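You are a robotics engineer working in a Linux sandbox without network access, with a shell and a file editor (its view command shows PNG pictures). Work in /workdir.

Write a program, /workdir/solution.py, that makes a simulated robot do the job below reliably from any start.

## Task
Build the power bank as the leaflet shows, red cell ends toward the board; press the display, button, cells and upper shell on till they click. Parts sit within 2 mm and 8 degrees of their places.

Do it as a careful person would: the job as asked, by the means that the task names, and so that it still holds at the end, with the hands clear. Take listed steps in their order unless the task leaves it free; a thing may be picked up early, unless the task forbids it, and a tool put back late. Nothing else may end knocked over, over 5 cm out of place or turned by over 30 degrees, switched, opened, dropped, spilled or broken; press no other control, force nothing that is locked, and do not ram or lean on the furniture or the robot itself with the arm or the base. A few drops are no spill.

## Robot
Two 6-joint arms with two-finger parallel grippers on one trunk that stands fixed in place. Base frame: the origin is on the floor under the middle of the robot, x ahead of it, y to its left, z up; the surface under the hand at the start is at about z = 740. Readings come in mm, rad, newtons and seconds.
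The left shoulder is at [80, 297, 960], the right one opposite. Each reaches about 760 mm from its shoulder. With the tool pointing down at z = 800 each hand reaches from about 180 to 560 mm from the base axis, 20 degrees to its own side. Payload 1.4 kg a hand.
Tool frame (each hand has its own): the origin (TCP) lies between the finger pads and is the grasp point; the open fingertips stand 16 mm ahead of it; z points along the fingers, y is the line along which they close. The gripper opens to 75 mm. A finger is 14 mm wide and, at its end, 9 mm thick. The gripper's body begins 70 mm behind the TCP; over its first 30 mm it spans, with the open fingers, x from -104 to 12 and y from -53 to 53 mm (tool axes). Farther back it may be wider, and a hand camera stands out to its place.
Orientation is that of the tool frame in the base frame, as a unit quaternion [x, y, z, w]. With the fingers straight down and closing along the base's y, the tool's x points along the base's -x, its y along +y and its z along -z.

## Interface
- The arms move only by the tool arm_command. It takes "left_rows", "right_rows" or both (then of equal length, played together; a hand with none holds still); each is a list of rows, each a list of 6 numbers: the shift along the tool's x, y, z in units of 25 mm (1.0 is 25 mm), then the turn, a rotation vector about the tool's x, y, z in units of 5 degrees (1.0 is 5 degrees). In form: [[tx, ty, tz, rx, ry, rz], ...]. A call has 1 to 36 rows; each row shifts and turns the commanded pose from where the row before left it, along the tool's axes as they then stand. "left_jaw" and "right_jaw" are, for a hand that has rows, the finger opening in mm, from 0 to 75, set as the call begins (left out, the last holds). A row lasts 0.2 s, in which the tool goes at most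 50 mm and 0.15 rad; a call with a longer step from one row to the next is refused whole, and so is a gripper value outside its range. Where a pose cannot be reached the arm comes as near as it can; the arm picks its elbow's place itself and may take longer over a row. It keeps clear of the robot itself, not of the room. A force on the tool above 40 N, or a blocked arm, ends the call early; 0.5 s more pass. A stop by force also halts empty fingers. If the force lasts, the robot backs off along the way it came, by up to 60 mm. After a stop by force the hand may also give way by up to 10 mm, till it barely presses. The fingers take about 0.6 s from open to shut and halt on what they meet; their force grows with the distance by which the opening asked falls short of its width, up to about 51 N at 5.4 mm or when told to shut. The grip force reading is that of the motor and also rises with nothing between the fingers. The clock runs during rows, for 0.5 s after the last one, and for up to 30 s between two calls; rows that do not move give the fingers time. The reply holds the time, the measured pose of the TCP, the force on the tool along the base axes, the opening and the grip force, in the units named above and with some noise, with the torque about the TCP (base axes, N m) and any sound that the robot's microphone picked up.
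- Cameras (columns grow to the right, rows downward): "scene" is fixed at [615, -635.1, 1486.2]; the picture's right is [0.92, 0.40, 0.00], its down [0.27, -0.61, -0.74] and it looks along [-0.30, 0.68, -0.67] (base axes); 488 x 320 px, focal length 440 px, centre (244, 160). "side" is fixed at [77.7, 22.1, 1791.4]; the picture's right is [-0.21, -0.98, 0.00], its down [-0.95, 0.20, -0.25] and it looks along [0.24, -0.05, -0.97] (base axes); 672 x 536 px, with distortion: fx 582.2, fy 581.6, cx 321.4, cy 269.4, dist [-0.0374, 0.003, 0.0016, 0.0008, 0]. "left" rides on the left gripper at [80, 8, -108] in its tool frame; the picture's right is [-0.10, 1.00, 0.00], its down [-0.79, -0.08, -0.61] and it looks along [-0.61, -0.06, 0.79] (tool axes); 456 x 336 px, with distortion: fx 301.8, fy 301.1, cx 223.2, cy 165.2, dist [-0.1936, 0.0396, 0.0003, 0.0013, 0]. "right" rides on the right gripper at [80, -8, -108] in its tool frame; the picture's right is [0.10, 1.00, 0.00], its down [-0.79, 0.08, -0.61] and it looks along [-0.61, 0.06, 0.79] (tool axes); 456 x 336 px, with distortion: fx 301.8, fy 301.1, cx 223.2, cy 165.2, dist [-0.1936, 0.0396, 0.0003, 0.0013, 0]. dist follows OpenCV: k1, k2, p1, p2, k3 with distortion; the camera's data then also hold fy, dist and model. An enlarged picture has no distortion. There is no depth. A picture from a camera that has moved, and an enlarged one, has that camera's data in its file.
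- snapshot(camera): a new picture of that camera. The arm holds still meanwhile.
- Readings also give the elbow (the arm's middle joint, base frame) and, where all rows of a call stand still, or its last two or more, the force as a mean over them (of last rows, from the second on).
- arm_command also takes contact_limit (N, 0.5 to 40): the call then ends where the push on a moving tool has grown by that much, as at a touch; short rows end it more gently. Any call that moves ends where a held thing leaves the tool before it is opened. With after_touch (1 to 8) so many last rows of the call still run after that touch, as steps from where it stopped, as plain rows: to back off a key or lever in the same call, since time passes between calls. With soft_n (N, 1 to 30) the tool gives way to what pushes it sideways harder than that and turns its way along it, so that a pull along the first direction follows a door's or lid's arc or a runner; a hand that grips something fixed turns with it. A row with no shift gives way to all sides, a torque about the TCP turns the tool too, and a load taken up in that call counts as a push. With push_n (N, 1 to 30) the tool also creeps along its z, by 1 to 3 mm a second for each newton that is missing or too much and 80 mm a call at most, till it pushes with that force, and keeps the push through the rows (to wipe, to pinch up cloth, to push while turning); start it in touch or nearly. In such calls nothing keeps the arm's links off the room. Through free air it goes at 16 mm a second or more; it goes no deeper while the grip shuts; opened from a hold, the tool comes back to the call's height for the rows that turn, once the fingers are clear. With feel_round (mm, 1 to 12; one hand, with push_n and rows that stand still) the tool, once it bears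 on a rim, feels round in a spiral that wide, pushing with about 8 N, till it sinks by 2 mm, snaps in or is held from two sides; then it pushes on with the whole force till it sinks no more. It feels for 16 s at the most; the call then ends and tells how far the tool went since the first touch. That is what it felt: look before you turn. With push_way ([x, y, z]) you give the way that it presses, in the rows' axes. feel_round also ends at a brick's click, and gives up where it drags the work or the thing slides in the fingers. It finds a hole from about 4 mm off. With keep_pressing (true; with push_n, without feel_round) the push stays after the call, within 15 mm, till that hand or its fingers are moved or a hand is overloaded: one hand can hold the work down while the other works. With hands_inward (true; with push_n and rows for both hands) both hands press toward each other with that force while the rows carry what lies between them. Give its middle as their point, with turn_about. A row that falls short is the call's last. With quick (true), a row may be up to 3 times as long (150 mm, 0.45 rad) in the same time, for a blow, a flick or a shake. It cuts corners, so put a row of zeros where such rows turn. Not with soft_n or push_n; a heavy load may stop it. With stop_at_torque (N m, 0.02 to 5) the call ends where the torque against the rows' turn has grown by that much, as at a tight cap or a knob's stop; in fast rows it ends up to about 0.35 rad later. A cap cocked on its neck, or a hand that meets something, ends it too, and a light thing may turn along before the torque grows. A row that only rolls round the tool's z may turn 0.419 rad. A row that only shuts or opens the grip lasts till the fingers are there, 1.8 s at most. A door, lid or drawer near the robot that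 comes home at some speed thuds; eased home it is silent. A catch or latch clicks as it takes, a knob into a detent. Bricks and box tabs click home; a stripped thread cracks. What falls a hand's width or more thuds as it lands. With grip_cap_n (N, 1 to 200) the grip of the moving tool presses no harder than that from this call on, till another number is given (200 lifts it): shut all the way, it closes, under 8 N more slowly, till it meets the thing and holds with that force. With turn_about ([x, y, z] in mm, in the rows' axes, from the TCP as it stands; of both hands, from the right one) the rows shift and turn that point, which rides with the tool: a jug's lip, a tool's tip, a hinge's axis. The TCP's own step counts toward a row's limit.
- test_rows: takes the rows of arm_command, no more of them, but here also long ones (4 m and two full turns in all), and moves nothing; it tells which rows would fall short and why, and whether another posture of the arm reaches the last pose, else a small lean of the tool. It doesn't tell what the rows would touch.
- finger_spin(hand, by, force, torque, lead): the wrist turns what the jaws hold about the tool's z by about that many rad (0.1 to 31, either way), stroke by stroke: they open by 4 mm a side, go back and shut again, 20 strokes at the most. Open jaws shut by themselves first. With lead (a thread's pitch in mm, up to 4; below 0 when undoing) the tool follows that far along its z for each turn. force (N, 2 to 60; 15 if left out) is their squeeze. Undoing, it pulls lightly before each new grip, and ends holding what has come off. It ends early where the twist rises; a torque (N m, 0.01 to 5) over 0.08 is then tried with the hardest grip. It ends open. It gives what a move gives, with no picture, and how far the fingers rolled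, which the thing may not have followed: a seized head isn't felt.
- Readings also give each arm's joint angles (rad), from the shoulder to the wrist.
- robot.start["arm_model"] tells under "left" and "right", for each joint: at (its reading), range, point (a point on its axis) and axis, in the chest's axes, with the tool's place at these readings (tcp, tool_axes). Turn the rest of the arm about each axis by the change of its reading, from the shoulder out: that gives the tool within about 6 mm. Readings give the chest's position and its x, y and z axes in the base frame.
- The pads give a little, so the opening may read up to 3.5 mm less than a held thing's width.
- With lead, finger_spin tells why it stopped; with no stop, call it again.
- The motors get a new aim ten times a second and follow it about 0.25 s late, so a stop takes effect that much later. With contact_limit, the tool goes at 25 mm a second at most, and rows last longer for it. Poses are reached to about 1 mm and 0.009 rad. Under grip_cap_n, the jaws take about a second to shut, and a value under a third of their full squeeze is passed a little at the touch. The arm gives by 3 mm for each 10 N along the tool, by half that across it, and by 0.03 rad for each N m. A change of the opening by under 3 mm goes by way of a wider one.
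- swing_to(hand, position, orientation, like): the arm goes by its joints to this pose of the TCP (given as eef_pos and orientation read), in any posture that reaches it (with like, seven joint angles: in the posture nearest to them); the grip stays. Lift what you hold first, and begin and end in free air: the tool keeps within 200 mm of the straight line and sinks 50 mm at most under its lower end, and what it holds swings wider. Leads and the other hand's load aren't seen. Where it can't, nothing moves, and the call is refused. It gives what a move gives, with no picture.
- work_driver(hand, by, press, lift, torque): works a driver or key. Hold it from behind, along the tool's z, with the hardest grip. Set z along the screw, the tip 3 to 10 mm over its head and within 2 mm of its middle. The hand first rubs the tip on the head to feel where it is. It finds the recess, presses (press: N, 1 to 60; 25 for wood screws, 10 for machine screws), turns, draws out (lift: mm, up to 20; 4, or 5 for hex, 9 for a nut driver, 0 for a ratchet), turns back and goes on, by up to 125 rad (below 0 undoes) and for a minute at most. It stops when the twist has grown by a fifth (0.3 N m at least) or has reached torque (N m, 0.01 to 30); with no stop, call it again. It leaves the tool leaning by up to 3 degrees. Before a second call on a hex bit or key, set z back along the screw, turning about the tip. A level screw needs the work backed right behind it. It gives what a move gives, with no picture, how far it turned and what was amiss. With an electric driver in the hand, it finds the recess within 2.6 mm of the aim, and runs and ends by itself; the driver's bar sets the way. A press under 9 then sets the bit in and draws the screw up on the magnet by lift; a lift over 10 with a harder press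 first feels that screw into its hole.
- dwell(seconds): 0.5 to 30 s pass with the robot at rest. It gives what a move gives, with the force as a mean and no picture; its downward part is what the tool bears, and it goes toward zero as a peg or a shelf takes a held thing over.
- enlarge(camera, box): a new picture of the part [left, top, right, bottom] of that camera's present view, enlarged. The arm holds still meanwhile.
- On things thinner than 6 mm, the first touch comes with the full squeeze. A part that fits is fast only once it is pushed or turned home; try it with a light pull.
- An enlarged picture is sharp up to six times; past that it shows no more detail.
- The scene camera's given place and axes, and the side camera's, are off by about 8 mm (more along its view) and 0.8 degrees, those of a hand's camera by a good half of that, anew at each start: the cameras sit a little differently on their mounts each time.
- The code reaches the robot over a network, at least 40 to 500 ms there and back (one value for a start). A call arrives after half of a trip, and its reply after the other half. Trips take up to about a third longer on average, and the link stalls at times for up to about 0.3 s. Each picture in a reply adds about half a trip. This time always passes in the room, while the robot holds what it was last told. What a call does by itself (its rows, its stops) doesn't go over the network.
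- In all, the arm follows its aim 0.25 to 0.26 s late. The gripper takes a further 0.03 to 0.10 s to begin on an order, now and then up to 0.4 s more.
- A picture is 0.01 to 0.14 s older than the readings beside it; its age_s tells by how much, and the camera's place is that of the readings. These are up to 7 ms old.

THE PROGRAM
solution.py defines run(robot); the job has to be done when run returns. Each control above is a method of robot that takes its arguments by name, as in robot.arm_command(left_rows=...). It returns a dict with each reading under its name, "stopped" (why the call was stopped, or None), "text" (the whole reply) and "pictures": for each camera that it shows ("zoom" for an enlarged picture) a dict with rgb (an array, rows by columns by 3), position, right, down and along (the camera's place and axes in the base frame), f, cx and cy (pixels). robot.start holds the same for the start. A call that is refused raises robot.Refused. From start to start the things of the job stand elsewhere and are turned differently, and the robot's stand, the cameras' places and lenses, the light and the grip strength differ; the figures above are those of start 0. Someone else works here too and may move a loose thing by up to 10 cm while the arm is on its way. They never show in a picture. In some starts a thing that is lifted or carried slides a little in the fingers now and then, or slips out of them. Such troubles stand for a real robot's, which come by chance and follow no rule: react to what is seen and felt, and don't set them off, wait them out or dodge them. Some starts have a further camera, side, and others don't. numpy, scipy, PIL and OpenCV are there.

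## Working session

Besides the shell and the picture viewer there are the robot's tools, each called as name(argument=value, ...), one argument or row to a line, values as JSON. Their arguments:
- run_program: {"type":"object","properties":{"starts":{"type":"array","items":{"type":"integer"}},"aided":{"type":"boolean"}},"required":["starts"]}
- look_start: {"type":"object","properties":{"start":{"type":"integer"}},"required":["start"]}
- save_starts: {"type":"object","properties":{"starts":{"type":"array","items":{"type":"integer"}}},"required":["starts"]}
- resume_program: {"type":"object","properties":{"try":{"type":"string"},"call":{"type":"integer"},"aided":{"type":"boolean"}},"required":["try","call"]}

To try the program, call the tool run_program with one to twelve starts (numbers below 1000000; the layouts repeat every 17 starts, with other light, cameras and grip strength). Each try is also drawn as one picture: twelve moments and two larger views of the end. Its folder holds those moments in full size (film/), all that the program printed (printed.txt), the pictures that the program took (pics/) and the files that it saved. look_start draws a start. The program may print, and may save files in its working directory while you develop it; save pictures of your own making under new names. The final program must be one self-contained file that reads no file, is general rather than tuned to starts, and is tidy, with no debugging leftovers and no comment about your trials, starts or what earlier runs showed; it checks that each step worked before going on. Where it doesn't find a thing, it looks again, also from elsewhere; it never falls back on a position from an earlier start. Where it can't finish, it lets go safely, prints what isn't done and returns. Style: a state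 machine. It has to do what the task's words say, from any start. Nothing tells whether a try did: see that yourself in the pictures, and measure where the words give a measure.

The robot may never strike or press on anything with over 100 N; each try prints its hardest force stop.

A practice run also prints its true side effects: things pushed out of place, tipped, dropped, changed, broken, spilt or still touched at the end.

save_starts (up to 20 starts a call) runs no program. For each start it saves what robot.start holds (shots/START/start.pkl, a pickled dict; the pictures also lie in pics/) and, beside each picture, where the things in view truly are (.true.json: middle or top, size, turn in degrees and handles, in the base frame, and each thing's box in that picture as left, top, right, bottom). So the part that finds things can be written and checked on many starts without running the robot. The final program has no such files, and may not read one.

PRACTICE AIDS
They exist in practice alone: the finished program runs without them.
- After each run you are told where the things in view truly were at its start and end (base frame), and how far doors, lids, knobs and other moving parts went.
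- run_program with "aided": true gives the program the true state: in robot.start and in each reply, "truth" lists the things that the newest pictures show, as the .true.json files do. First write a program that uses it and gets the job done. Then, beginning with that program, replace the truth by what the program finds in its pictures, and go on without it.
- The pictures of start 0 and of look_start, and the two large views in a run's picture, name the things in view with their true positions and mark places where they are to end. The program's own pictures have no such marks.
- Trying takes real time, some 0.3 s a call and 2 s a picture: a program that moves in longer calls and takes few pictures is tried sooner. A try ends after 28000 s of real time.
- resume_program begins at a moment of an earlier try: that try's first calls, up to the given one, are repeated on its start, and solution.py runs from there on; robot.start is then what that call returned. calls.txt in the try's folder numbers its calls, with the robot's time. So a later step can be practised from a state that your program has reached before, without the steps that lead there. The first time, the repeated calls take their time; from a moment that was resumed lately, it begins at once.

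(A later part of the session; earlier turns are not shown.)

```bash
cd /workdir; cat src/10_geom.py src/20_shapes.py src/23_kinds.py src/25_palette.py
```

```text
import contextlib
import itertools
import math
from collections import Counter
from dataclasses import dataclass

import cv2
import numpy as np
from scipy.linalg import block_diag
from scipy.spatial import ConvexHull
from scipy.spatial.transform import Rotation

# ---------------------------------------------------------------------------
# Poses: 4 x 4 matrices, in mm and rad
# ---------------------------------------------------------------------------

X, Y, Z = np.eye(3)
SAME = np.eye(4)
DEG = math.pi / 180


def rot(vector):
    return cv2.Rodrigues(np.asarray(vector, float))[0]


def rotvec(matrix):
    (xx, xy, xz), (yx, yy, yz), (zx, zy, zz) = matrix[:3, :3].tolist()
    axis, cosine = (zy - yz, xz - zx, yx - xy), xx + yy + zz - 1
    if cosine < -1.8:
        return Rotation.from_matrix(matrix[:3, :3]).as_rotvec()
    sine = math.hypot(*axis) + 1e-300
    return np.array(axis) * (math.atan2(sine, cosine) / sine)


def pose(position=(0, 0, 0), rotation=np.eye(3)):
    T = SAME.copy()
    T[:3, :3] = rotation
    T[:3, 3] = position
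    return T


def shift(x=0.0, y=0.0, z=0.0):
    return pose((x, y, z))


def turn(axis, angle):
    return pose(rotation=rot(np.asarray(axis, float) * angle))


def about(point, axis, angle):
    return pose(point) @ turn(axis, angle) @ pose(-point)


def inv(T):
    return pose(-T[:3, :3].T @ T[:3, 3], T[:3, :3].T)


def apply(T, points):
    return np.asarray(points, float) @ T[:3, :3].T + T[:3, 3]


def twist(T):
    """A pose as six numbers: its shift and its rotation vector."""
    return np.concatenate([T[:3, 3], rotvec(T)])


def untwist(six):
    return pose(six[:3], rot(six[3:]))


def unit(vector):
    return np.asarray(vector, float) / np.linalg.norm(vector)


def wrap(angle):
    return (angle + math.pi) % (2 * math.pi) - math.pi


def heading(vector):
    return math.atan2(vector[1], vector[0])


def angle_between(a, b):
    return math.acos(np.clip(unit(a) @ unit(b), -1, 1))


def rotation_onto(a, b):
    """The least rotation that takes direction a to direction b."""
    axis = np.cross(a, b)
    size = np.linalg.norm(axis)
    return rot(axis / size * angle_between(a, b)) if size > 1e-9 else np.eye(3)


def distance(A, B):
    return float(np.linalg.norm(A[:3, 3] - B[:3, 3]))


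# ---------------------------------------------------------------------------
# Shapes: unions of convex solids, each of one colour
# ---------------------------------------------------------------------------

COLOURS = ("bench", "mat", "white", "black", "grey", "metal", "yellow", "red", "purple", "blue", "green", "finger",
           "background", "hole", "unknown")
(BENCH, MAT, WHITE, BLACK, GREY, METAL, YELLOW, RED, PURPLE, BLUE, GREEN, FINGER,
 BACKGROUND, HOLE, UNKNOWN) = range(len(COLOURS))


def box(colour, x, y, z):
    return colour, np.array(list(itertools.product(x, y, z)), float)


def rounded(colour, x, y, z, radius, top=0.0, bottom=0.0):
    """A box with rounded upright edges and a chamfer at its top and its bottom."""
    points = []
    for height, inset in {0: (z[0], bottom), 1: (z[0] + bottom, 0), 2: (z[1] - top, 0), 3: (z[1], top)}.values():
        for quarter, (cx, cy) in enumerate([(x[1] - radius, y[1] - radius), (x[0] + radius, y[1] - radius),
                                            (x[0] + radius, y[0] + radius), (x[1] - radius, y[0] + radius)]):
            for a in np.linspace(0, math.pi / 2, 4 if radius > 2 else 2) + quarter * math.pi / 2:
                r = max(radius - inset, 0.01)
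                points.append((cx + r * math.cos(a), cy + r * math.sin(a), height))
    return colour, np.array(points)


def lathe(colour, profile, centre=(0, 0), axis=2, sides=28):
    """A round body about an axis; the profile lists (place along the axis, radius)."""
    a = (np.arange(sides) + 0.5) * 2 * math.pi / sides
    rings = [np.c_[centre[0] + r * np.cos(a), centre[1] + r * np.sin(a), np.full(sides, h)] for h, r in profile]
    return colour, np.roll(np.vstack(rings), axis - 2, axis=1)


def roofed(colour, x, y, z, ridge_x, ridge_y, rise):
    """A box whose top narrows to a smaller rectangle over its last `rise` mm."""
    return colour, np.vstack([box(colour, x, y, (z[0], z[1] - rise))[1], box(colour, ridge_x, ridge_y, z[1:])[1]])


def both(half):
    return -half, half


class Shape:
    """Casts rays at a union of convex solids and lists their outlines."""

    def __init__(self, solids):
        self.solids = solids
        self.colour = np.array([colour for colour, _ in solids])
        self.points = np.vstack([points for _, points in solids])
        planes, edges, self.spans, first = [], [], [], 0
        for number, (_, points) in enumerate(solids):
            hull = ConvexHull(points)
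            _, keep, face = np.unique(hull.equations.round(4), axis=0, return_index=True, return_inverse=True)
            face = face.ravel() + sum(map(len, planes))
            for i, others in enumerate(hull.neighbors):
                for j in others[(others > i) & (face[others] != face[i])]:
                    a, b = np.intersect1d(hull.simplices[i], hull.simplices[j]) + first
                    edges.append((a, b, face[i], face[j], number))
            self.spans.append((face.min(), face.max() + 1))
            planes.append(hull.equations[keep])
            first += len(points)
        self.planes = np.vstack(planes)
        self.edges = np.array(edges)
        self.boxes = np.array([[points.min(0), points.max(0)] for _, points in solids])
        self.low, self.high = self.points.min(0), self.points.max(0)
        self.middle = (self.low + self.high) / 2
        self.reach = float(np.linalg.norm(self.high - self.middle))
        self.corners = box(0, *zip(self.low, self.high))[1]

    def cast(self, eye, rays):
        """For each ray from the eye: how far along it the first hit lies, and on which solid."""
        def crossing(low, high, inverse):
            first, second = (low - eye)[:, None] * inverse, (high - eye)[:, None] * inverse
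            return np.minimum(first, second).max(0) <= np.maximum(first, second).min(0)

        depth, solid = np.full(len(rays), np.inf), np.full(len(rays), -1)
        rays = np.ascontiguousarray(rays.T)
        inverse = 1 / np.where(np.abs(rays) < 1e-12, 1e-12, rays)
        some = np.flatnonzero(crossing(self.low, self.high, inverse))
        inverse = np.ascontiguousarray(inverse[:, some])
        room = -(self.planes[:, :3] @ eye + self.planes[:, 3])
        for number, ((a, b), bounds) in enumerate(zip(self.spans, self.boxes) if len(some) else ()):
            near = some[crossing(*bounds, inverse)]
            slope = self.planes[a:b, :3] @ rays[:, near]
            t = room[a:b, None] / np.where(slope == 0, 1e-12, slope)
            enter = np.where(slope < 0, t, 0).max(0)
            hit = (enter <= np.where(slope >= 0, t, np.inf).min(0)) & (enter < depth[near]) & (enter > 0)
            depth[near[hit]], solid[near[hit]] = enter[hit], number
        return depth, solid

    def outline(self, eye):
        """The edges at which a solid turns away from the eye."""
        facing = self.planes[:, :3] @ eye + self.planes[:, 3] > 0
        return self.edges[facing[self.edges[:, 2]] != facing[self.edges[:, 3]]]


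# ---------------------------------------------------------------------------
# The parts: how they can lie, how they are held and where they belong
# ---------------------------------------------------------------------------

FINGERTIP = np.array([0.0, 0.0, 16.0])
HEEL = np.array([-50.0, 0.0, -5.0])     # the corner of the fingers' broad part
FINGER_WIDTH, FINGER_THICKNESS = 14.0, 9.0
HALF_TURNS = (SAME, turn(Z, math.pi))


@dataclass(eq=False)
class Grasp:
    G: np.ndarray       # the tool in the part's frame
    width: float
    fits: bool          # whether the part can go into the shell in this grasp
    cost: float
    rough: bool = False     # whether the part may turn as the fingers shut on it


def tool_on(tips, closing, way):
    """The tool's pose with the fingertips at a point."""
    return pose(tips, np.c_[np.cross(closing, way), closing, way]) @ shift(*-FINGERTIP)


def holds(tips, closing, width, cost=0.0, rise=0.0):
    """Grasps from above, in which a part can go into the shell. The leaning ones reach farther; their tips may rise."""
    return [Grasp(tool_on(tips + rise * math.sin(lean) * Z, y, rot(-y * lean) @ -Z), width, True, cost + 10 * lean)
            for lean in (0, 14 * DEG, 26 * DEG) for y in (closing, -closing)]


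def pinches(point, closing, width, past=3.0, cost=0.0):
    """Grasps from all round a closing axis, with the fingertips so many mm past a point of the part."""
    ways = [rot(closing * angle) @ (X if abs(closing[2]) > 0.5 else -Z) for angle in np.arange(24) * 15 * DEG]
    return [Grasp(tool_on(point + past * way, y, way), width, False, cost) for way in ways for y in (closing, -closing)]


@dataclass(eq=False)
class Kind:
    name: str
    solids: list
    colour: int                 # the colour by which it is sought
    grasps: list
    faces: tuple = (-Z,)        # its directions that can point down while it rests, upright first
    turns: tuple = (SAME,)      # the turns that leave it alike
    spin: int = None            # the axis about which it is round
    signs: int = None           # the colour of small signs on it that tell which way it lies
    marks: tuple = ()           # round places on its top or its foot: middle, radius and whether it is a hole
    number: int = 1
    entry: float = 0.0          # how far over its seat it begins to touch the shell
    release: float = 0.0        # how far over its seat it is let go, at the least
    play: float = 4.0           # how far each finger can draw back from it there
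    click: float = 0.0          # how hard it may be pressed for its click, in N; 0 where it has none

    def __post_init__(self):
        self.shape = Shape(self.solids)

    def face_down(self, T):
        return min(self.faces, key=lambda face: T[2, :3] @ face)

    def resting(self, face, point, yaw):
        """Its pose on a face, with its middle over a point of the surface."""
        T = turn(Z, yaw) @ pose(rotation=rotation_onto(face, -Z) if face[2] < 0.9 else rot(math.pi * X))
        middle, foot = apply(T, self.shape.middle), apply(T, self.shape.points)[:, 2].min()
        return pose(np.asarray(point) - (middle[0], middle[1], foot)) @ T


LOWER = Kind("lower shell", LOWER_SOLIDS, WHITE,
             [grasp for x in (0, -50, 50) for grasp in pinches((x, 0, 6), Y, 48.7, cost=abs(x) / 25)], signs=RED)
TORCH = Kind("torch", TORCH_SOLIDS, YELLOW,
             holds((0, 0, 11), X, 9) + holds((0, 0, 11.5), Y, 28, cost=0.3)
             + pinches((0, 0, 8.5), X, 9) + pinches((0, 0, 8.5), Y, 28) + pinches((0, 0, 8.5), Z, 17),
             faces=(-Z, Z, X, -X, Y, -Y), entry=13, release=1.5)
BAR = Kind("contact bar", BAR_SOLIDS, BLACK,
           holds((0, 0, 10), X, 5) + holds((0, 0, 11), Y, 41, cost=0.3)
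           + pinches((0, 0, 8), X, 5) + pinches((0, 0, 10), Y, 41) + pinches((0, 0, 8), Z, 16),
           faces=(-Z, Z, X), turns=HALF_TURNS, entry=11, release=1.5)
BOARD = Kind("board", BOARD_SOLIDS, GREEN,
             holds((6, 0, 3.2), Y, 14, rise=FINGER_WIDTH / 2)
             + [g for g in pinches((6.5, 0, 6), Y, 14) + pinches((1.9, -3, 5.5), X, 23.4, cost=0.3) if g.G[2, 2] < -0.6]
             + pinches((0, 0, 0.7), Y, 40, cost=1.0),
             faces=(-Z, Z, X), entry=10, release=1, play=2.5)
DISPLAY = Kind("display", DISPLAY_SOLIDS, BLUE,
               holds((0, 0, 9.8), X, 11) + holds((0, 0, 8), Y, 22, cost=0.3)
               + pinches((0, 0, 7), X, 11) + pinches((0, 0, 7), Y, 22) + pinches((0, 0, 7), Z, 14),
               faces=(-Z, Z, X, Y), turns=HALF_TURNS, entry=8, click=12)
BUTTON = Kind("button", BUTTON_SOLIDS, RED,
              holds((0, 0, 9), X, 8.9) + pinches((0, 0, 8.5), Y, 8.9),
              faces=(-Z, Z, X), turns=tuple(turn(Z, a) for a in np.arange(12) * 30 * DEG), spin=2,
              marks=(((0, 0, 15), 2.4, False), ((0, 0, 0), 2.4, True)), entry=6, click=12)
CELL = Kind("cell", CELL_SOLIDS, PURPLE,
            holds((0, 0, -2), Y, 18.4) + pinches((0, 0, 0), Y, 18.4, 4) + pinches((0, 0, 0), X, 65, cost=0.5),
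            spin=0, number=4, entry=16, release=4, play=1.8, click=18)
UPPER = Kind("upper shell", UPPER_SOLIDS, GREY,
             holds((0, 0, 7), Y, 48.3) + [grasp for x in (0, -55, 55) for grasp in pinches((x, 0, 8), Y, 48.3, cost=abs(x) / 25)],
             marks=(((69.3, 13, 16), 5.8, True), ((-69.3, -13, 16), 5.8, False)), entry=17, click=28)
KINDS = (LOWER, UPPER, BOARD, TORCH, CELL, DISPLAY, BAR, BUTTON)

# The leaflet's steps: each part with its seat in the lower shell, whose x points to the board.
STEPS = ((TORCH, shift(-85.5, 0, 2.4)), (BAR, shift(-9.4, 0, 2.3)), (BOARD, shift(76.5, 0, 5)),
         (DISPLAY, shift(69.3, -7.1, 7)), (BUTTON, shift(69.3, 13, 9.5)),
         *((CELL, shift(x, y, 11.7)) for x in (-45.1, 26.5) for y in (-11.1, 11.1)),
         (UPPER, shift(0, 0, 7.3)))


# For each colour, the blobs of tones in which it shows: share, middle, and the lower triangle of its spread's root.
# Tones are relative to that of the lit bench. Glossy colours mirror the bench and the mat.
PALETTE = {
    BENCH: [(0.62, (-0.23, -0.01, -0.01), (0.224, 0.003, 0.020, 0.006, 0.004, 0.022)),
            (0.38, (-0.66, -0.01, -0.03), (0.256, -0.003, 0.021, 0.005, 0.005, 0.032))],
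    MAT: [(0.67, (0.01, -0.71, 0.39), (0.208, -0.011, 0.062, -0.004, -0.001, 0.022)),
          (0.33, (-0.49, -0.65, 0.41), (0.247, -0.006, 0.083, 0.007, -0.013, 0.037))],
    WHITE: [(0.50, (-0.01, 0.18, 0.10), (0.250, -0.001, 0.020, 0.014, -0.001, 0.025)),
            (0.40, (-0.46, 0.19, 0.07), (0.322, -0.003, 0.021, 0.011, -0.004, 0.027)),
            (0.09, (-0.38, 0.03, 0.00), (0.212, 0.017, 0.083, -0.015, -0.092, 0.074))],
    BLACK: [(0.54, (-1.27, 0.17, 0.11), (0.301, -0.001, 0.024, 0.013, -0.004, 0.030)),
            (0.28, (-1.43, 0.05, 0.03), (0.319, 0.008, 0.050, -0.002, 0.020, 0.033)),
            (0.19, (-1.62, -0.05, 0.20), (0.293, -0.035, 0.117, 0.018, -0.055, 0.042))],
    GREY: [(0.75, (-0.66, 0.15, 0.16), (0.248, 0.000, 0.018, 0.005, -0.002, 0.021)),
           (0.25, (-1.17, 0.14, 0.11), (0.232, 0.001, 0.039, 0.005, 0.006, 0.028))],
    METAL: [(0.34, (-0.23, 0.19, 0.08), (0.344, -0.004, 0.026, 0.015, -0.009, 0.034)),
            (0.28, (-0.45, 0.02, -0.05), (0.255, 0.001, 0.032, 0.005, 0.013, 0.025)),
            (0.19, (-0.25, -0.51, 0.33), (0.198, -0.006, 0.080, 0.001, -0.010, 0.020)),
            (0.19, (-0.40, 0.04, 0.12), (0.261, 0.016, 0.127, 0.016, -0.066, 0.080))],
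    YELLOW: [(0.65, (0.02, 0.33, -1.11), (0.282, -0.013, 0.037, 0.016, -0.098, 0.237)),
             (0.35, (-0.55, 0.26, -0.83), (0.301, 0.017, 0.069, -0.085, -0.184, 0.168))],
    RED: [(0.47, (-0.29, 1.11, 0.05), (0.330, 0.030, 0.164, 0.018, -0.013, 0.046)),
          (0.39, (-0.02, 1.40, 0.00), (0.233, 0.017, 0.061, 0.007, -0.011, 0.034)),
          (0.14, (-0.45, 1.19, 0.25), (0.324, 0.117, 0.120, -0.042, -0.031, 0.040))],
    PURPLE: [(0.48, (-0.22, 0.44, 0.88), (0.217, 0.003, 0.029, 0.004, 0.017, 0.033)),
             (0.32, (-0.62, 0.38, 0.74), (0.398, -0.001, 0.051, 0.016, 0.073, 0.053)),
             (0.20, (-0.56, 0.25, 0.64), (0.261, 0.014, 0.090, 0.027, -0.015, 0.230))],
    BLUE: [(0.52, (-0.14, -0.51, 0.81), (0.311, 0.011, 0.036, -0.002, -0.011, 0.024)),
           (0.48, (0.02, -0.41, 0.76), (0.264, -0.032, 0.069, 0.005, -0.026, 0.025))],
    GREEN: [(0.55, (-0.78, -0.33, -0.19), (0.349, 0.059, 0.183, 0.038, 0.084, 0.033)),
            (0.45, (-0.56, -0.77, -0.36), (0.236, -0.013, 0.117, -0.002, 0.031, 0.025))],
    FINGER: [(0.74, (-1.20, 0.13, 0.08), (0.222, -0.005, 0.036, 0.008, 0.003, 0.037)),
             (0.26, (-1.10, 0.01, 0.18), (0.208, -0.002, 0.082, 0.012, -0.043, 0.044))],
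}
```

```bash
cd /workdir; cat src/30_vision.py src/40_belief.py
```

```text
# ---------------------------------------------------------------------------
# Pictures: colours, edges and the fitting of shapes
# ---------------------------------------------------------------------------

TONE_LOW, TONE_HIGH, TONE_STEPS = np.array([-3.0, -1.8, -2.4]), np.array([0.7, 1.8, 1.8]), np.array([25, 181, 211])


def tones(rgb):
    """Brightness and two colour ratios, all as logarithms."""
    logs = np.log(rgb + np.float32(10))
    return np.stack([np.log(rgb.max(-1) + np.float32(10)),
                     logs[..., 0] - logs[..., 1], logs[..., 2] - logs[..., 1]], -1)


def colour_table():
    """For each step of tone, how likely it is to be each colour."""
    grid = np.stack(np.meshgrid(*map(np.linspace, TONE_LOW, TONE_HIGH, TONE_STEPS), indexing="ij"), -1).reshape(-1, 3)
    table = np.zeros((len(COLOURS), len(grid)), np.float32)
    for colour, blobs in PALETTE.items():
        for share, middle, triangle in blobs:
            root = np.zeros((3, 3))
            root[np.tril_indices(3)] = triangle
            far = (((grid - middle) @ np.linalg.inv(root).T) ** 2).sum(1)
            table[colour] += share / np.linalg.det(root) * (1 + far / 5) ** -4
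    table **= 0.7
    table /= table.sum(0) + 0.2
    table[BACKGROUND] = table[BENCH] + table[MAT]
    return table


SUITS = colour_table()
USUAL_BENCH_TONE = (5.15, -0.18, -0.16)


def bench_tone(rgb):
    """The tone of the lit bench in a picture, or None where too little of it shows."""
    tone = tones(rgb[::2, ::2].astype(np.float32)).reshape(-1, 3)
    tone = tone[(np.abs(tone[:, 1] + 0.19) < 0.13) & (np.abs(tone[:, 2] + 0.16) < 0.12) & (tone[:, 0] > 4.3)]
    if len(tone) < 1500:
        return None
    lit = tone[tone[:, 0] >= np.median(tone[:, 0])]
    return np.median(lit, 0)


class Picture:
    """An undistorted picture. `eye` is the camera's pose in the frame in which shapes are placed."""

    def __init__(self, data, balance, eye=np.eye(4)):
        self.f, self.centre = data["f"], np.array([data["cx"], data["cy"]])
        self.rgb = cv2.GaussianBlur(np.asarray(data["rgb"], np.float32), (0, 0), 0.6)
        self.size = np.array(self.rgb.shape[1::-1])
        self.eye = eye
        self.tone = tones(self.rgb) - np.float32(balance)
        steps = np.rint((self.tone - TONE_LOW) / (TONE_HIGH - TONE_LOW) * (TONE_STEPS - 1)).astype(np.int32)
        self.index = np.ravel_multi_index(tuple(np.moveaxis(steps, -1, 0)), TONE_STEPS, mode="clip").astype(np.int32)

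    def project(self, points):
        local = apply(inv(self.eye), points)
        return self.centre + self.f * local[..., :2] / np.maximum(local[..., 2:], 1.0)

    def rays(self, pixels):
        pixels = np.atleast_2d(pixels)
        return np.c_[(pixels - self.centre) / self.f, np.ones(len(pixels))] @ self.eye[:3, :3].T

    def onto_plane(self, pixels, height):
        rays = self.rays(pixels)
        return self.eye[:3, 3] + rays * ((height - self.eye[2, 3]) / rays[:, 2:])

    def scale(self, point):
        """Pixels to the mm at a point."""
        return self.f / max(apply(inv(self.eye), point)[2], 20)

    def holds(self, pixels, margin=0):
        return ((pixels >= margin) & (pixels <= self.size - 1 - margin)).all(-1)

    def suits(self, colour, pixels=None):
        if pixels is None:
            return SUITS[colour][self.index]
        u, v = np.moveaxis(np.clip(np.rint(pixels), 0, self.size - 1).astype(int), -1, 0)
        return SUITS[colour, self.index[v, u]]

    def render(self, scene, pixels):
        """Depth, colour, shape and solid seen at these pixels, for a scene of (shape, pose) pairs."""
        rays = self.rays(pixels)
        depth, colour = np.full(len(rays), np.inf), np.full(len(rays), BACKGROUND)
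        owner, solid = np.full(len(rays), -1), np.full(len(rays), -1)
        for number, (shape, T) in enumerate(scene):
            far, which = shape.cast(apply(inv(T), self.eye[:3, 3]), rays @ T[:3, :3])
            nearer = far < depth
            depth[nearer], colour[nearer] = far[nearer], shape.colour[which[nearer]]
            owner[nearer], solid[nearer] = number, which[nearer]
        return depth, colour, owner, solid

    def covered(self, scene, margin):
        """The pixels that a scene covers, with so many more about them."""
        pixels = np.stack(np.meshgrid(*(np.arange(0.5, n, 2) for n in self.size)), -1)
        owner = self.render(scene, pixels.reshape(-1, 2))[2].reshape(pixels.shape[:2])
        return cv2.resize(cv2.dilate(np.uint8(owner >= 0), np.ones((margin | 1,) * 2)), tuple(self.size)) > 0


@dataclass
class Outline:
    """Points on a shape's visible colour edges in one picture."""
    points: np.ndarray      # in the shape's frame
    pixels: np.ndarray
    normals: np.ndarray     # in the picture, from the inner colour to the outer
    inner: np.ndarray
    outer: np.ndarray
    rim: np.ndarray         # whether the outer side lies off the shape, so that anything may show there
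    glossy: np.ndarray      # whether glare or a mirror image may hide the edge


def find_outline(picture, shape, T, others=(), spacing=5.0, most=500):
    edges = shape.outline(apply(inv(T), picture.eye[:3, 3]))
    ends = shape.points[edges[:, :2]]
    ahead = apply(inv(picture.eye) @ T, ends)[..., 2].min(1) > 20
    edges, ends = edges[ahead], ends[ahead]
    tips = picture.project(apply(T, ends))
    along = tips[:, 1] - tips[:, 0]
    lengths = np.linalg.norm(along, axis=1) + 1e-9
    total = np.r_[0, np.cumsum(lengths)]
    marks = np.arange(spacing / 2, total[-1], spacing)
    which = np.searchsorted(total, marks) - 1
    places = (marks - total[which]) / lengths[which]
    points = ends[which, 0] + places[:, None] * (ends[which, 1] - ends[which, 0])
    pixels = picture.project(apply(T, points))
    keep = np.flatnonzero(picture.holds(pixels, 3))
    keep = keep[::max(1, len(keep) // (3 * most))]
    which, points, pixels = which[keep], points[keep], pixels[keep]
    normals = (along / lengths[:, None])[which][:, ::-1] * (1, -1)
    sides = np.vstack([pixels + step * normals for step in (-0.6, 0.6, -2, 2)])
    depth, colour, owner, solid = (a.reshape(4, -1) for a in picture.render([(shape, T), *others], sides))
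    own_depth = apply(inv(picture.eye) @ T, points)[:, 2]
    own = (owner == 0) & (solid == edges[which, 4])
    flip = own[1].astype(int)
    rows = np.arange(len(points))
    inner, outer = colour[flip, rows], colour[1 - flip, rows]
    keep = ((own[0] != own[1]) & (inner != outer) & (inner < HOLE) & (outer < HOLE) & (colour[:2] == colour[2:]).all(0)
            & (depth[1 - flip, rows] > own_depth - 1.5 * own_depth / picture.f - 1.0))
    normals = normals * (1 - 2 * flip)[:, None]
    grazing = np.abs(depth[2 + flip, rows].clip(0, 1e4) - own_depth) > 5 * own_depth / picture.f
    glossy = (inner == METAL) | (outer == METAL) | (inner == BLACK) & grazing
    return Outline(*(a[keep] for a in (points, pixels, normals, inner, outer, owner[1 - flip, rows] != 0, glossy)))


def find_edges(picture, outline, reach):
    """Seeks each outline point's edge along its normal: the offsets in pixels and how clear they are, 0 to 1."""
    side = 4
    steps = np.arange(-reach - side, reach + side + 1)
    line = (outline.pixels[:, None] + steps[:, None] * outline.normals[:, None]).astype(np.float32)
    across = (outline.normals[:, None, ::-1] * (1, -1)).astype(np.float32)
    rgb = sum(cv2.remap(picture.rgb, line + k * across, None, cv2.INTER_LINEAR, borderMode=cv2.BORDER_REPLICATE)
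              for k in (-1.5, 0, 1.5)) / 3
    inner, outer = picture.suits(outline.inner[:, None], line), picture.suits(outline.outer[:, None], line)
    outer, n = np.maximum(outer, 0.02 * outline.rim[:, None] - inner), len(steps)

    def mean(values, offsets):
        return sum(values[:, side + k:n - side + k] for k in offsets) / len(offsets)

    share = 1 / (inner + outer + 0.01)
    before, after = mean(inner * share, (-4, -3, -2)), mean(outer * share, (2, 3, 4))
    slope = np.linalg.norm(rgb[:, 2:] - rgb[:, :-2], axis=2)[:, side - 2:n - side]
    left, middle, right = slope[:, :-2], slope[:, 1:-1], slope[:, 2:]
    contrast = middle / (middle + 4 + 0.05 * mean(rgb.max(2), (0,)))
    clarity = before * after * contrast * (middle >= left) * (middle >= right)
    best = (clarity * (1 - 0.35 * (steps[side:-side] / reach) ** 2)).argmax(1)
    rows = np.arange(len(best))
    left, middle, right = left[rows, best], middle[rows, best], right[rows, best]
    return best - reach + 0.5 * (right - left) / np.maximum(2 * middle - left - right, 1e-3), clarity[rows, best]


def edge_slopes(picture, T, outline):
    """How each outline point moves along its normal, in pixels, with a twist of the shape."""
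    to_camera = inv(picture.eye) @ T
    local = apply(to_camera, outline.points)
    lean = -(outline.normals * local[:, :2]).sum(1) / local[:, 2]
    push = (np.c_[outline.normals, lean] * (picture.f / local[:, 2:])) @ to_camera[:3, :3]
    return np.c_[push, np.cross(outline.points, push)], picture.f / local[:, 2]


@dataclass
class Fit:
    """A shape's pose, with the cost of a twist t away from it: t @ information @ t / 2 - pull @ t."""
    T: np.ndarray
    support: float = 0.0    # the share of the expected outline that was found
    count: int = 0          # outline points found
    information: np.ndarray = None
    pull: np.ndarray = None


def fit_shape(picture, shape, T, prior, spread, others=(), reaches=(10, 6, 3, 2)):
    """Moves a shape from T till its outline lies on the picture's edges, as far as `spread` about `prior` allows."""
    stiffness = np.linalg.inv(spread + 1e-10 * np.eye(6))
    for reach in reaches:
        outline = find_outline(picture, shape, T, others)
        if len(outline.points) < 6:
            return Fit(T)
        offsets, clarity = find_edges(picture, outline, reach)
        slopes, scale = edge_slopes(picture, T, outline)
        noise = np.hypot(0.45, 0.06 * scale)
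        weight = np.clip(clarity / 0.4, 0, 1) ** 2 / (3 * noise) ** 2
        stray, step = twist(inv(prior) @ T), np.zeros(6)
        for width in np.geomspace(max(reach, 2), max(reach / 3, 1), 5):
            robust = weight / (1 + ((offsets - slopes @ step) / (width * noise / 0.6)) ** 2) ** 2
            information = slopes.T @ (slopes * robust[:, None])
            step = np.linalg.solve(information + stiffness, slopes.T @ (robust * offsets) - stiffness @ stray)
        T = T @ untwist(step)
    left = offsets - slopes @ step
    good = (np.abs(left) < 2.2 * noise) & (clarity > 0.15)
    middle = outline.points.mean(0)
    sight = middle - apply(inv(T), picture.eye[:3, 3])
    lever = np.vstack([np.cross(middle, np.eye(3)).T, np.eye(3)])
    flaw = 0.004 ** 2 * lever @ lever.T
    flaw[:3, :3] += 0.08 ** 2 * np.eye(3) + 0.005 ** 2 * np.outer(sight, sight)
    damping = np.linalg.inv(np.eye(6) + information @ flaw)
    support = float(np.average(good, weights=np.where(outline.glossy & ~good, 0.3, 1)))
    return Fit(T, support, int(good.sum()), damping @ information, damping @ slopes.T @ (robust * left))


def slide_shape(picture, shape, T, others=(), reach=40):
    """A shape's pose, moved across the picture to where its outline best parts its colours."""
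    outline = find_outline(picture, shape, T, others, most=80)
    if len(outline.points) < 8:
        return T
    keep = slice(None, None, max(1, len(outline.points) // 120))
    pixels, normals, inner, outer = (a[keep] for a in (outline.pixels, outline.normals, outline.inner, outline.outer))
    best = np.zeros(2)
    for stride in (max(reach / 10, 1.5), 1.0):
        steps = np.arange(-reach, reach + 0.1, stride)
        shifts = best + np.stack(np.meshgrid(steps, steps), -1).reshape(-1, 2)
        scores = 0
        for way, wanted, unwanted in ((-1, inner, outer), (1, outer, inner)):
            probes = pixels + way * (1.5 + stride * 0.7) * normals + shifts[:, None]
            yes, no = picture.suits(wanted, probes), picture.suits(unwanted, probes)
            scores = scores + (picture.holds(probes) * (yes - no) / (yes + no + 0.02)).mean(1) / 2
        best, reach = shifts[(scores - 1e-4 * np.abs(shifts).sum(1)).argmax()], math.ceil(stride)
    middle = apply(T, outline.points.mean(0))
    before, after = picture.rays(picture.project(middle) + np.array([(0, 0), best]))
    eye = picture.eye[:3, 3]
    return shift(*eye) @ pose(rotation=rotation_onto(before, after)) @ shift(*-eye) @ T


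# ---------------------------------------------------------------------------
# What is known, and how well: one Kalman filter for the arms' faults and the things' poses
# ---------------------------------------------------------------------------

@dataclass(eq=False)
class Node:
    """A vector or a pose, and its rows in the filter."""
    value: np.ndarray
    span: slice


def nudged(value, step):
    return value @ untwist(step) if value.ndim == 2 else value + step


def difference(a, b):
    return twist(inv(a) @ b) if a.ndim == 2 else b - a


class Belief:
    def __init__(self):
        self.nodes, self.cov = [], np.zeros((0, 0))

    def add(self, value, sigma):
        node = Node(value, slice(len(self.cov), len(self.cov) + len(sigma)))
        self.nodes.append(node)
        self.cov = block_diag(self.cov, np.diag(np.square(sigma)))
        return node

    def loosen(self, node, spread, keep=1.0):
        """Adds to a node's doubts, given as sigmas or as a covariance, and keeps a share of the old ones."""
        self.cov[node.span] *= keep
        self.cov[:, node.span] *= keep
        self.cov[node.span, node.span] += spread if np.ndim(spread) == 2 else np.diag(np.square(spread))

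    def slopes(self, function):
        """A function of the nodes: its value, and how that changes with each row of the filter."""
        base, small = function(), 1e-5
        slopes = np.zeros((len(difference(base, base)), len(self.cov)))
        for node in self.nodes:
            value, size = node.value, node.span.stop - node.span.start
            node.value = nudged(value, small * np.sqrt(np.arange(1, size + 1)))
            if not np.array_equal(function(), base):
                for row, step in enumerate(small * np.eye(size), node.span.start):
                    node.value = nudged(value, step)
                    slopes[:, row] = difference(base, function()) / small
            node.value = value
        return base, slopes

    def spread(self, function):
        slopes = self.slopes(function)[1]
        return slopes @ self.cov @ slopes.T

    def assign(self, node, function):
        """Gives a node the value of a function of the nodes, with all its doubts."""
        node.value, slopes = self.slopes(function)
        change = np.eye(len(self.cov))
        change[node.span] = slopes
        self.cov = change @ self.cov @ change.T

    def observe(self, error, information, pull=0.0):
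        """Takes in that the vector e = error() costs e @ information @ e / 2 - pull @ e."""
        before, step = [node.value for node in self.nodes], np.zeros(len(self.cov))
        for _ in range(3):
            value, slopes = self.slopes(error)
            shared = self.cov @ slopes.T
            gain = shared @ np.linalg.inv(np.eye(len(value)) + information @ slopes @ shared)
            step = gain @ (pull - information @ (value - slopes @ step))
            for node, old in zip(self.nodes, before):
                node.value = nudged(old, step[node.span])
        self.cov -= gain @ information @ shared.T
        self.cov = (self.cov + self.cov.T) / 2
```

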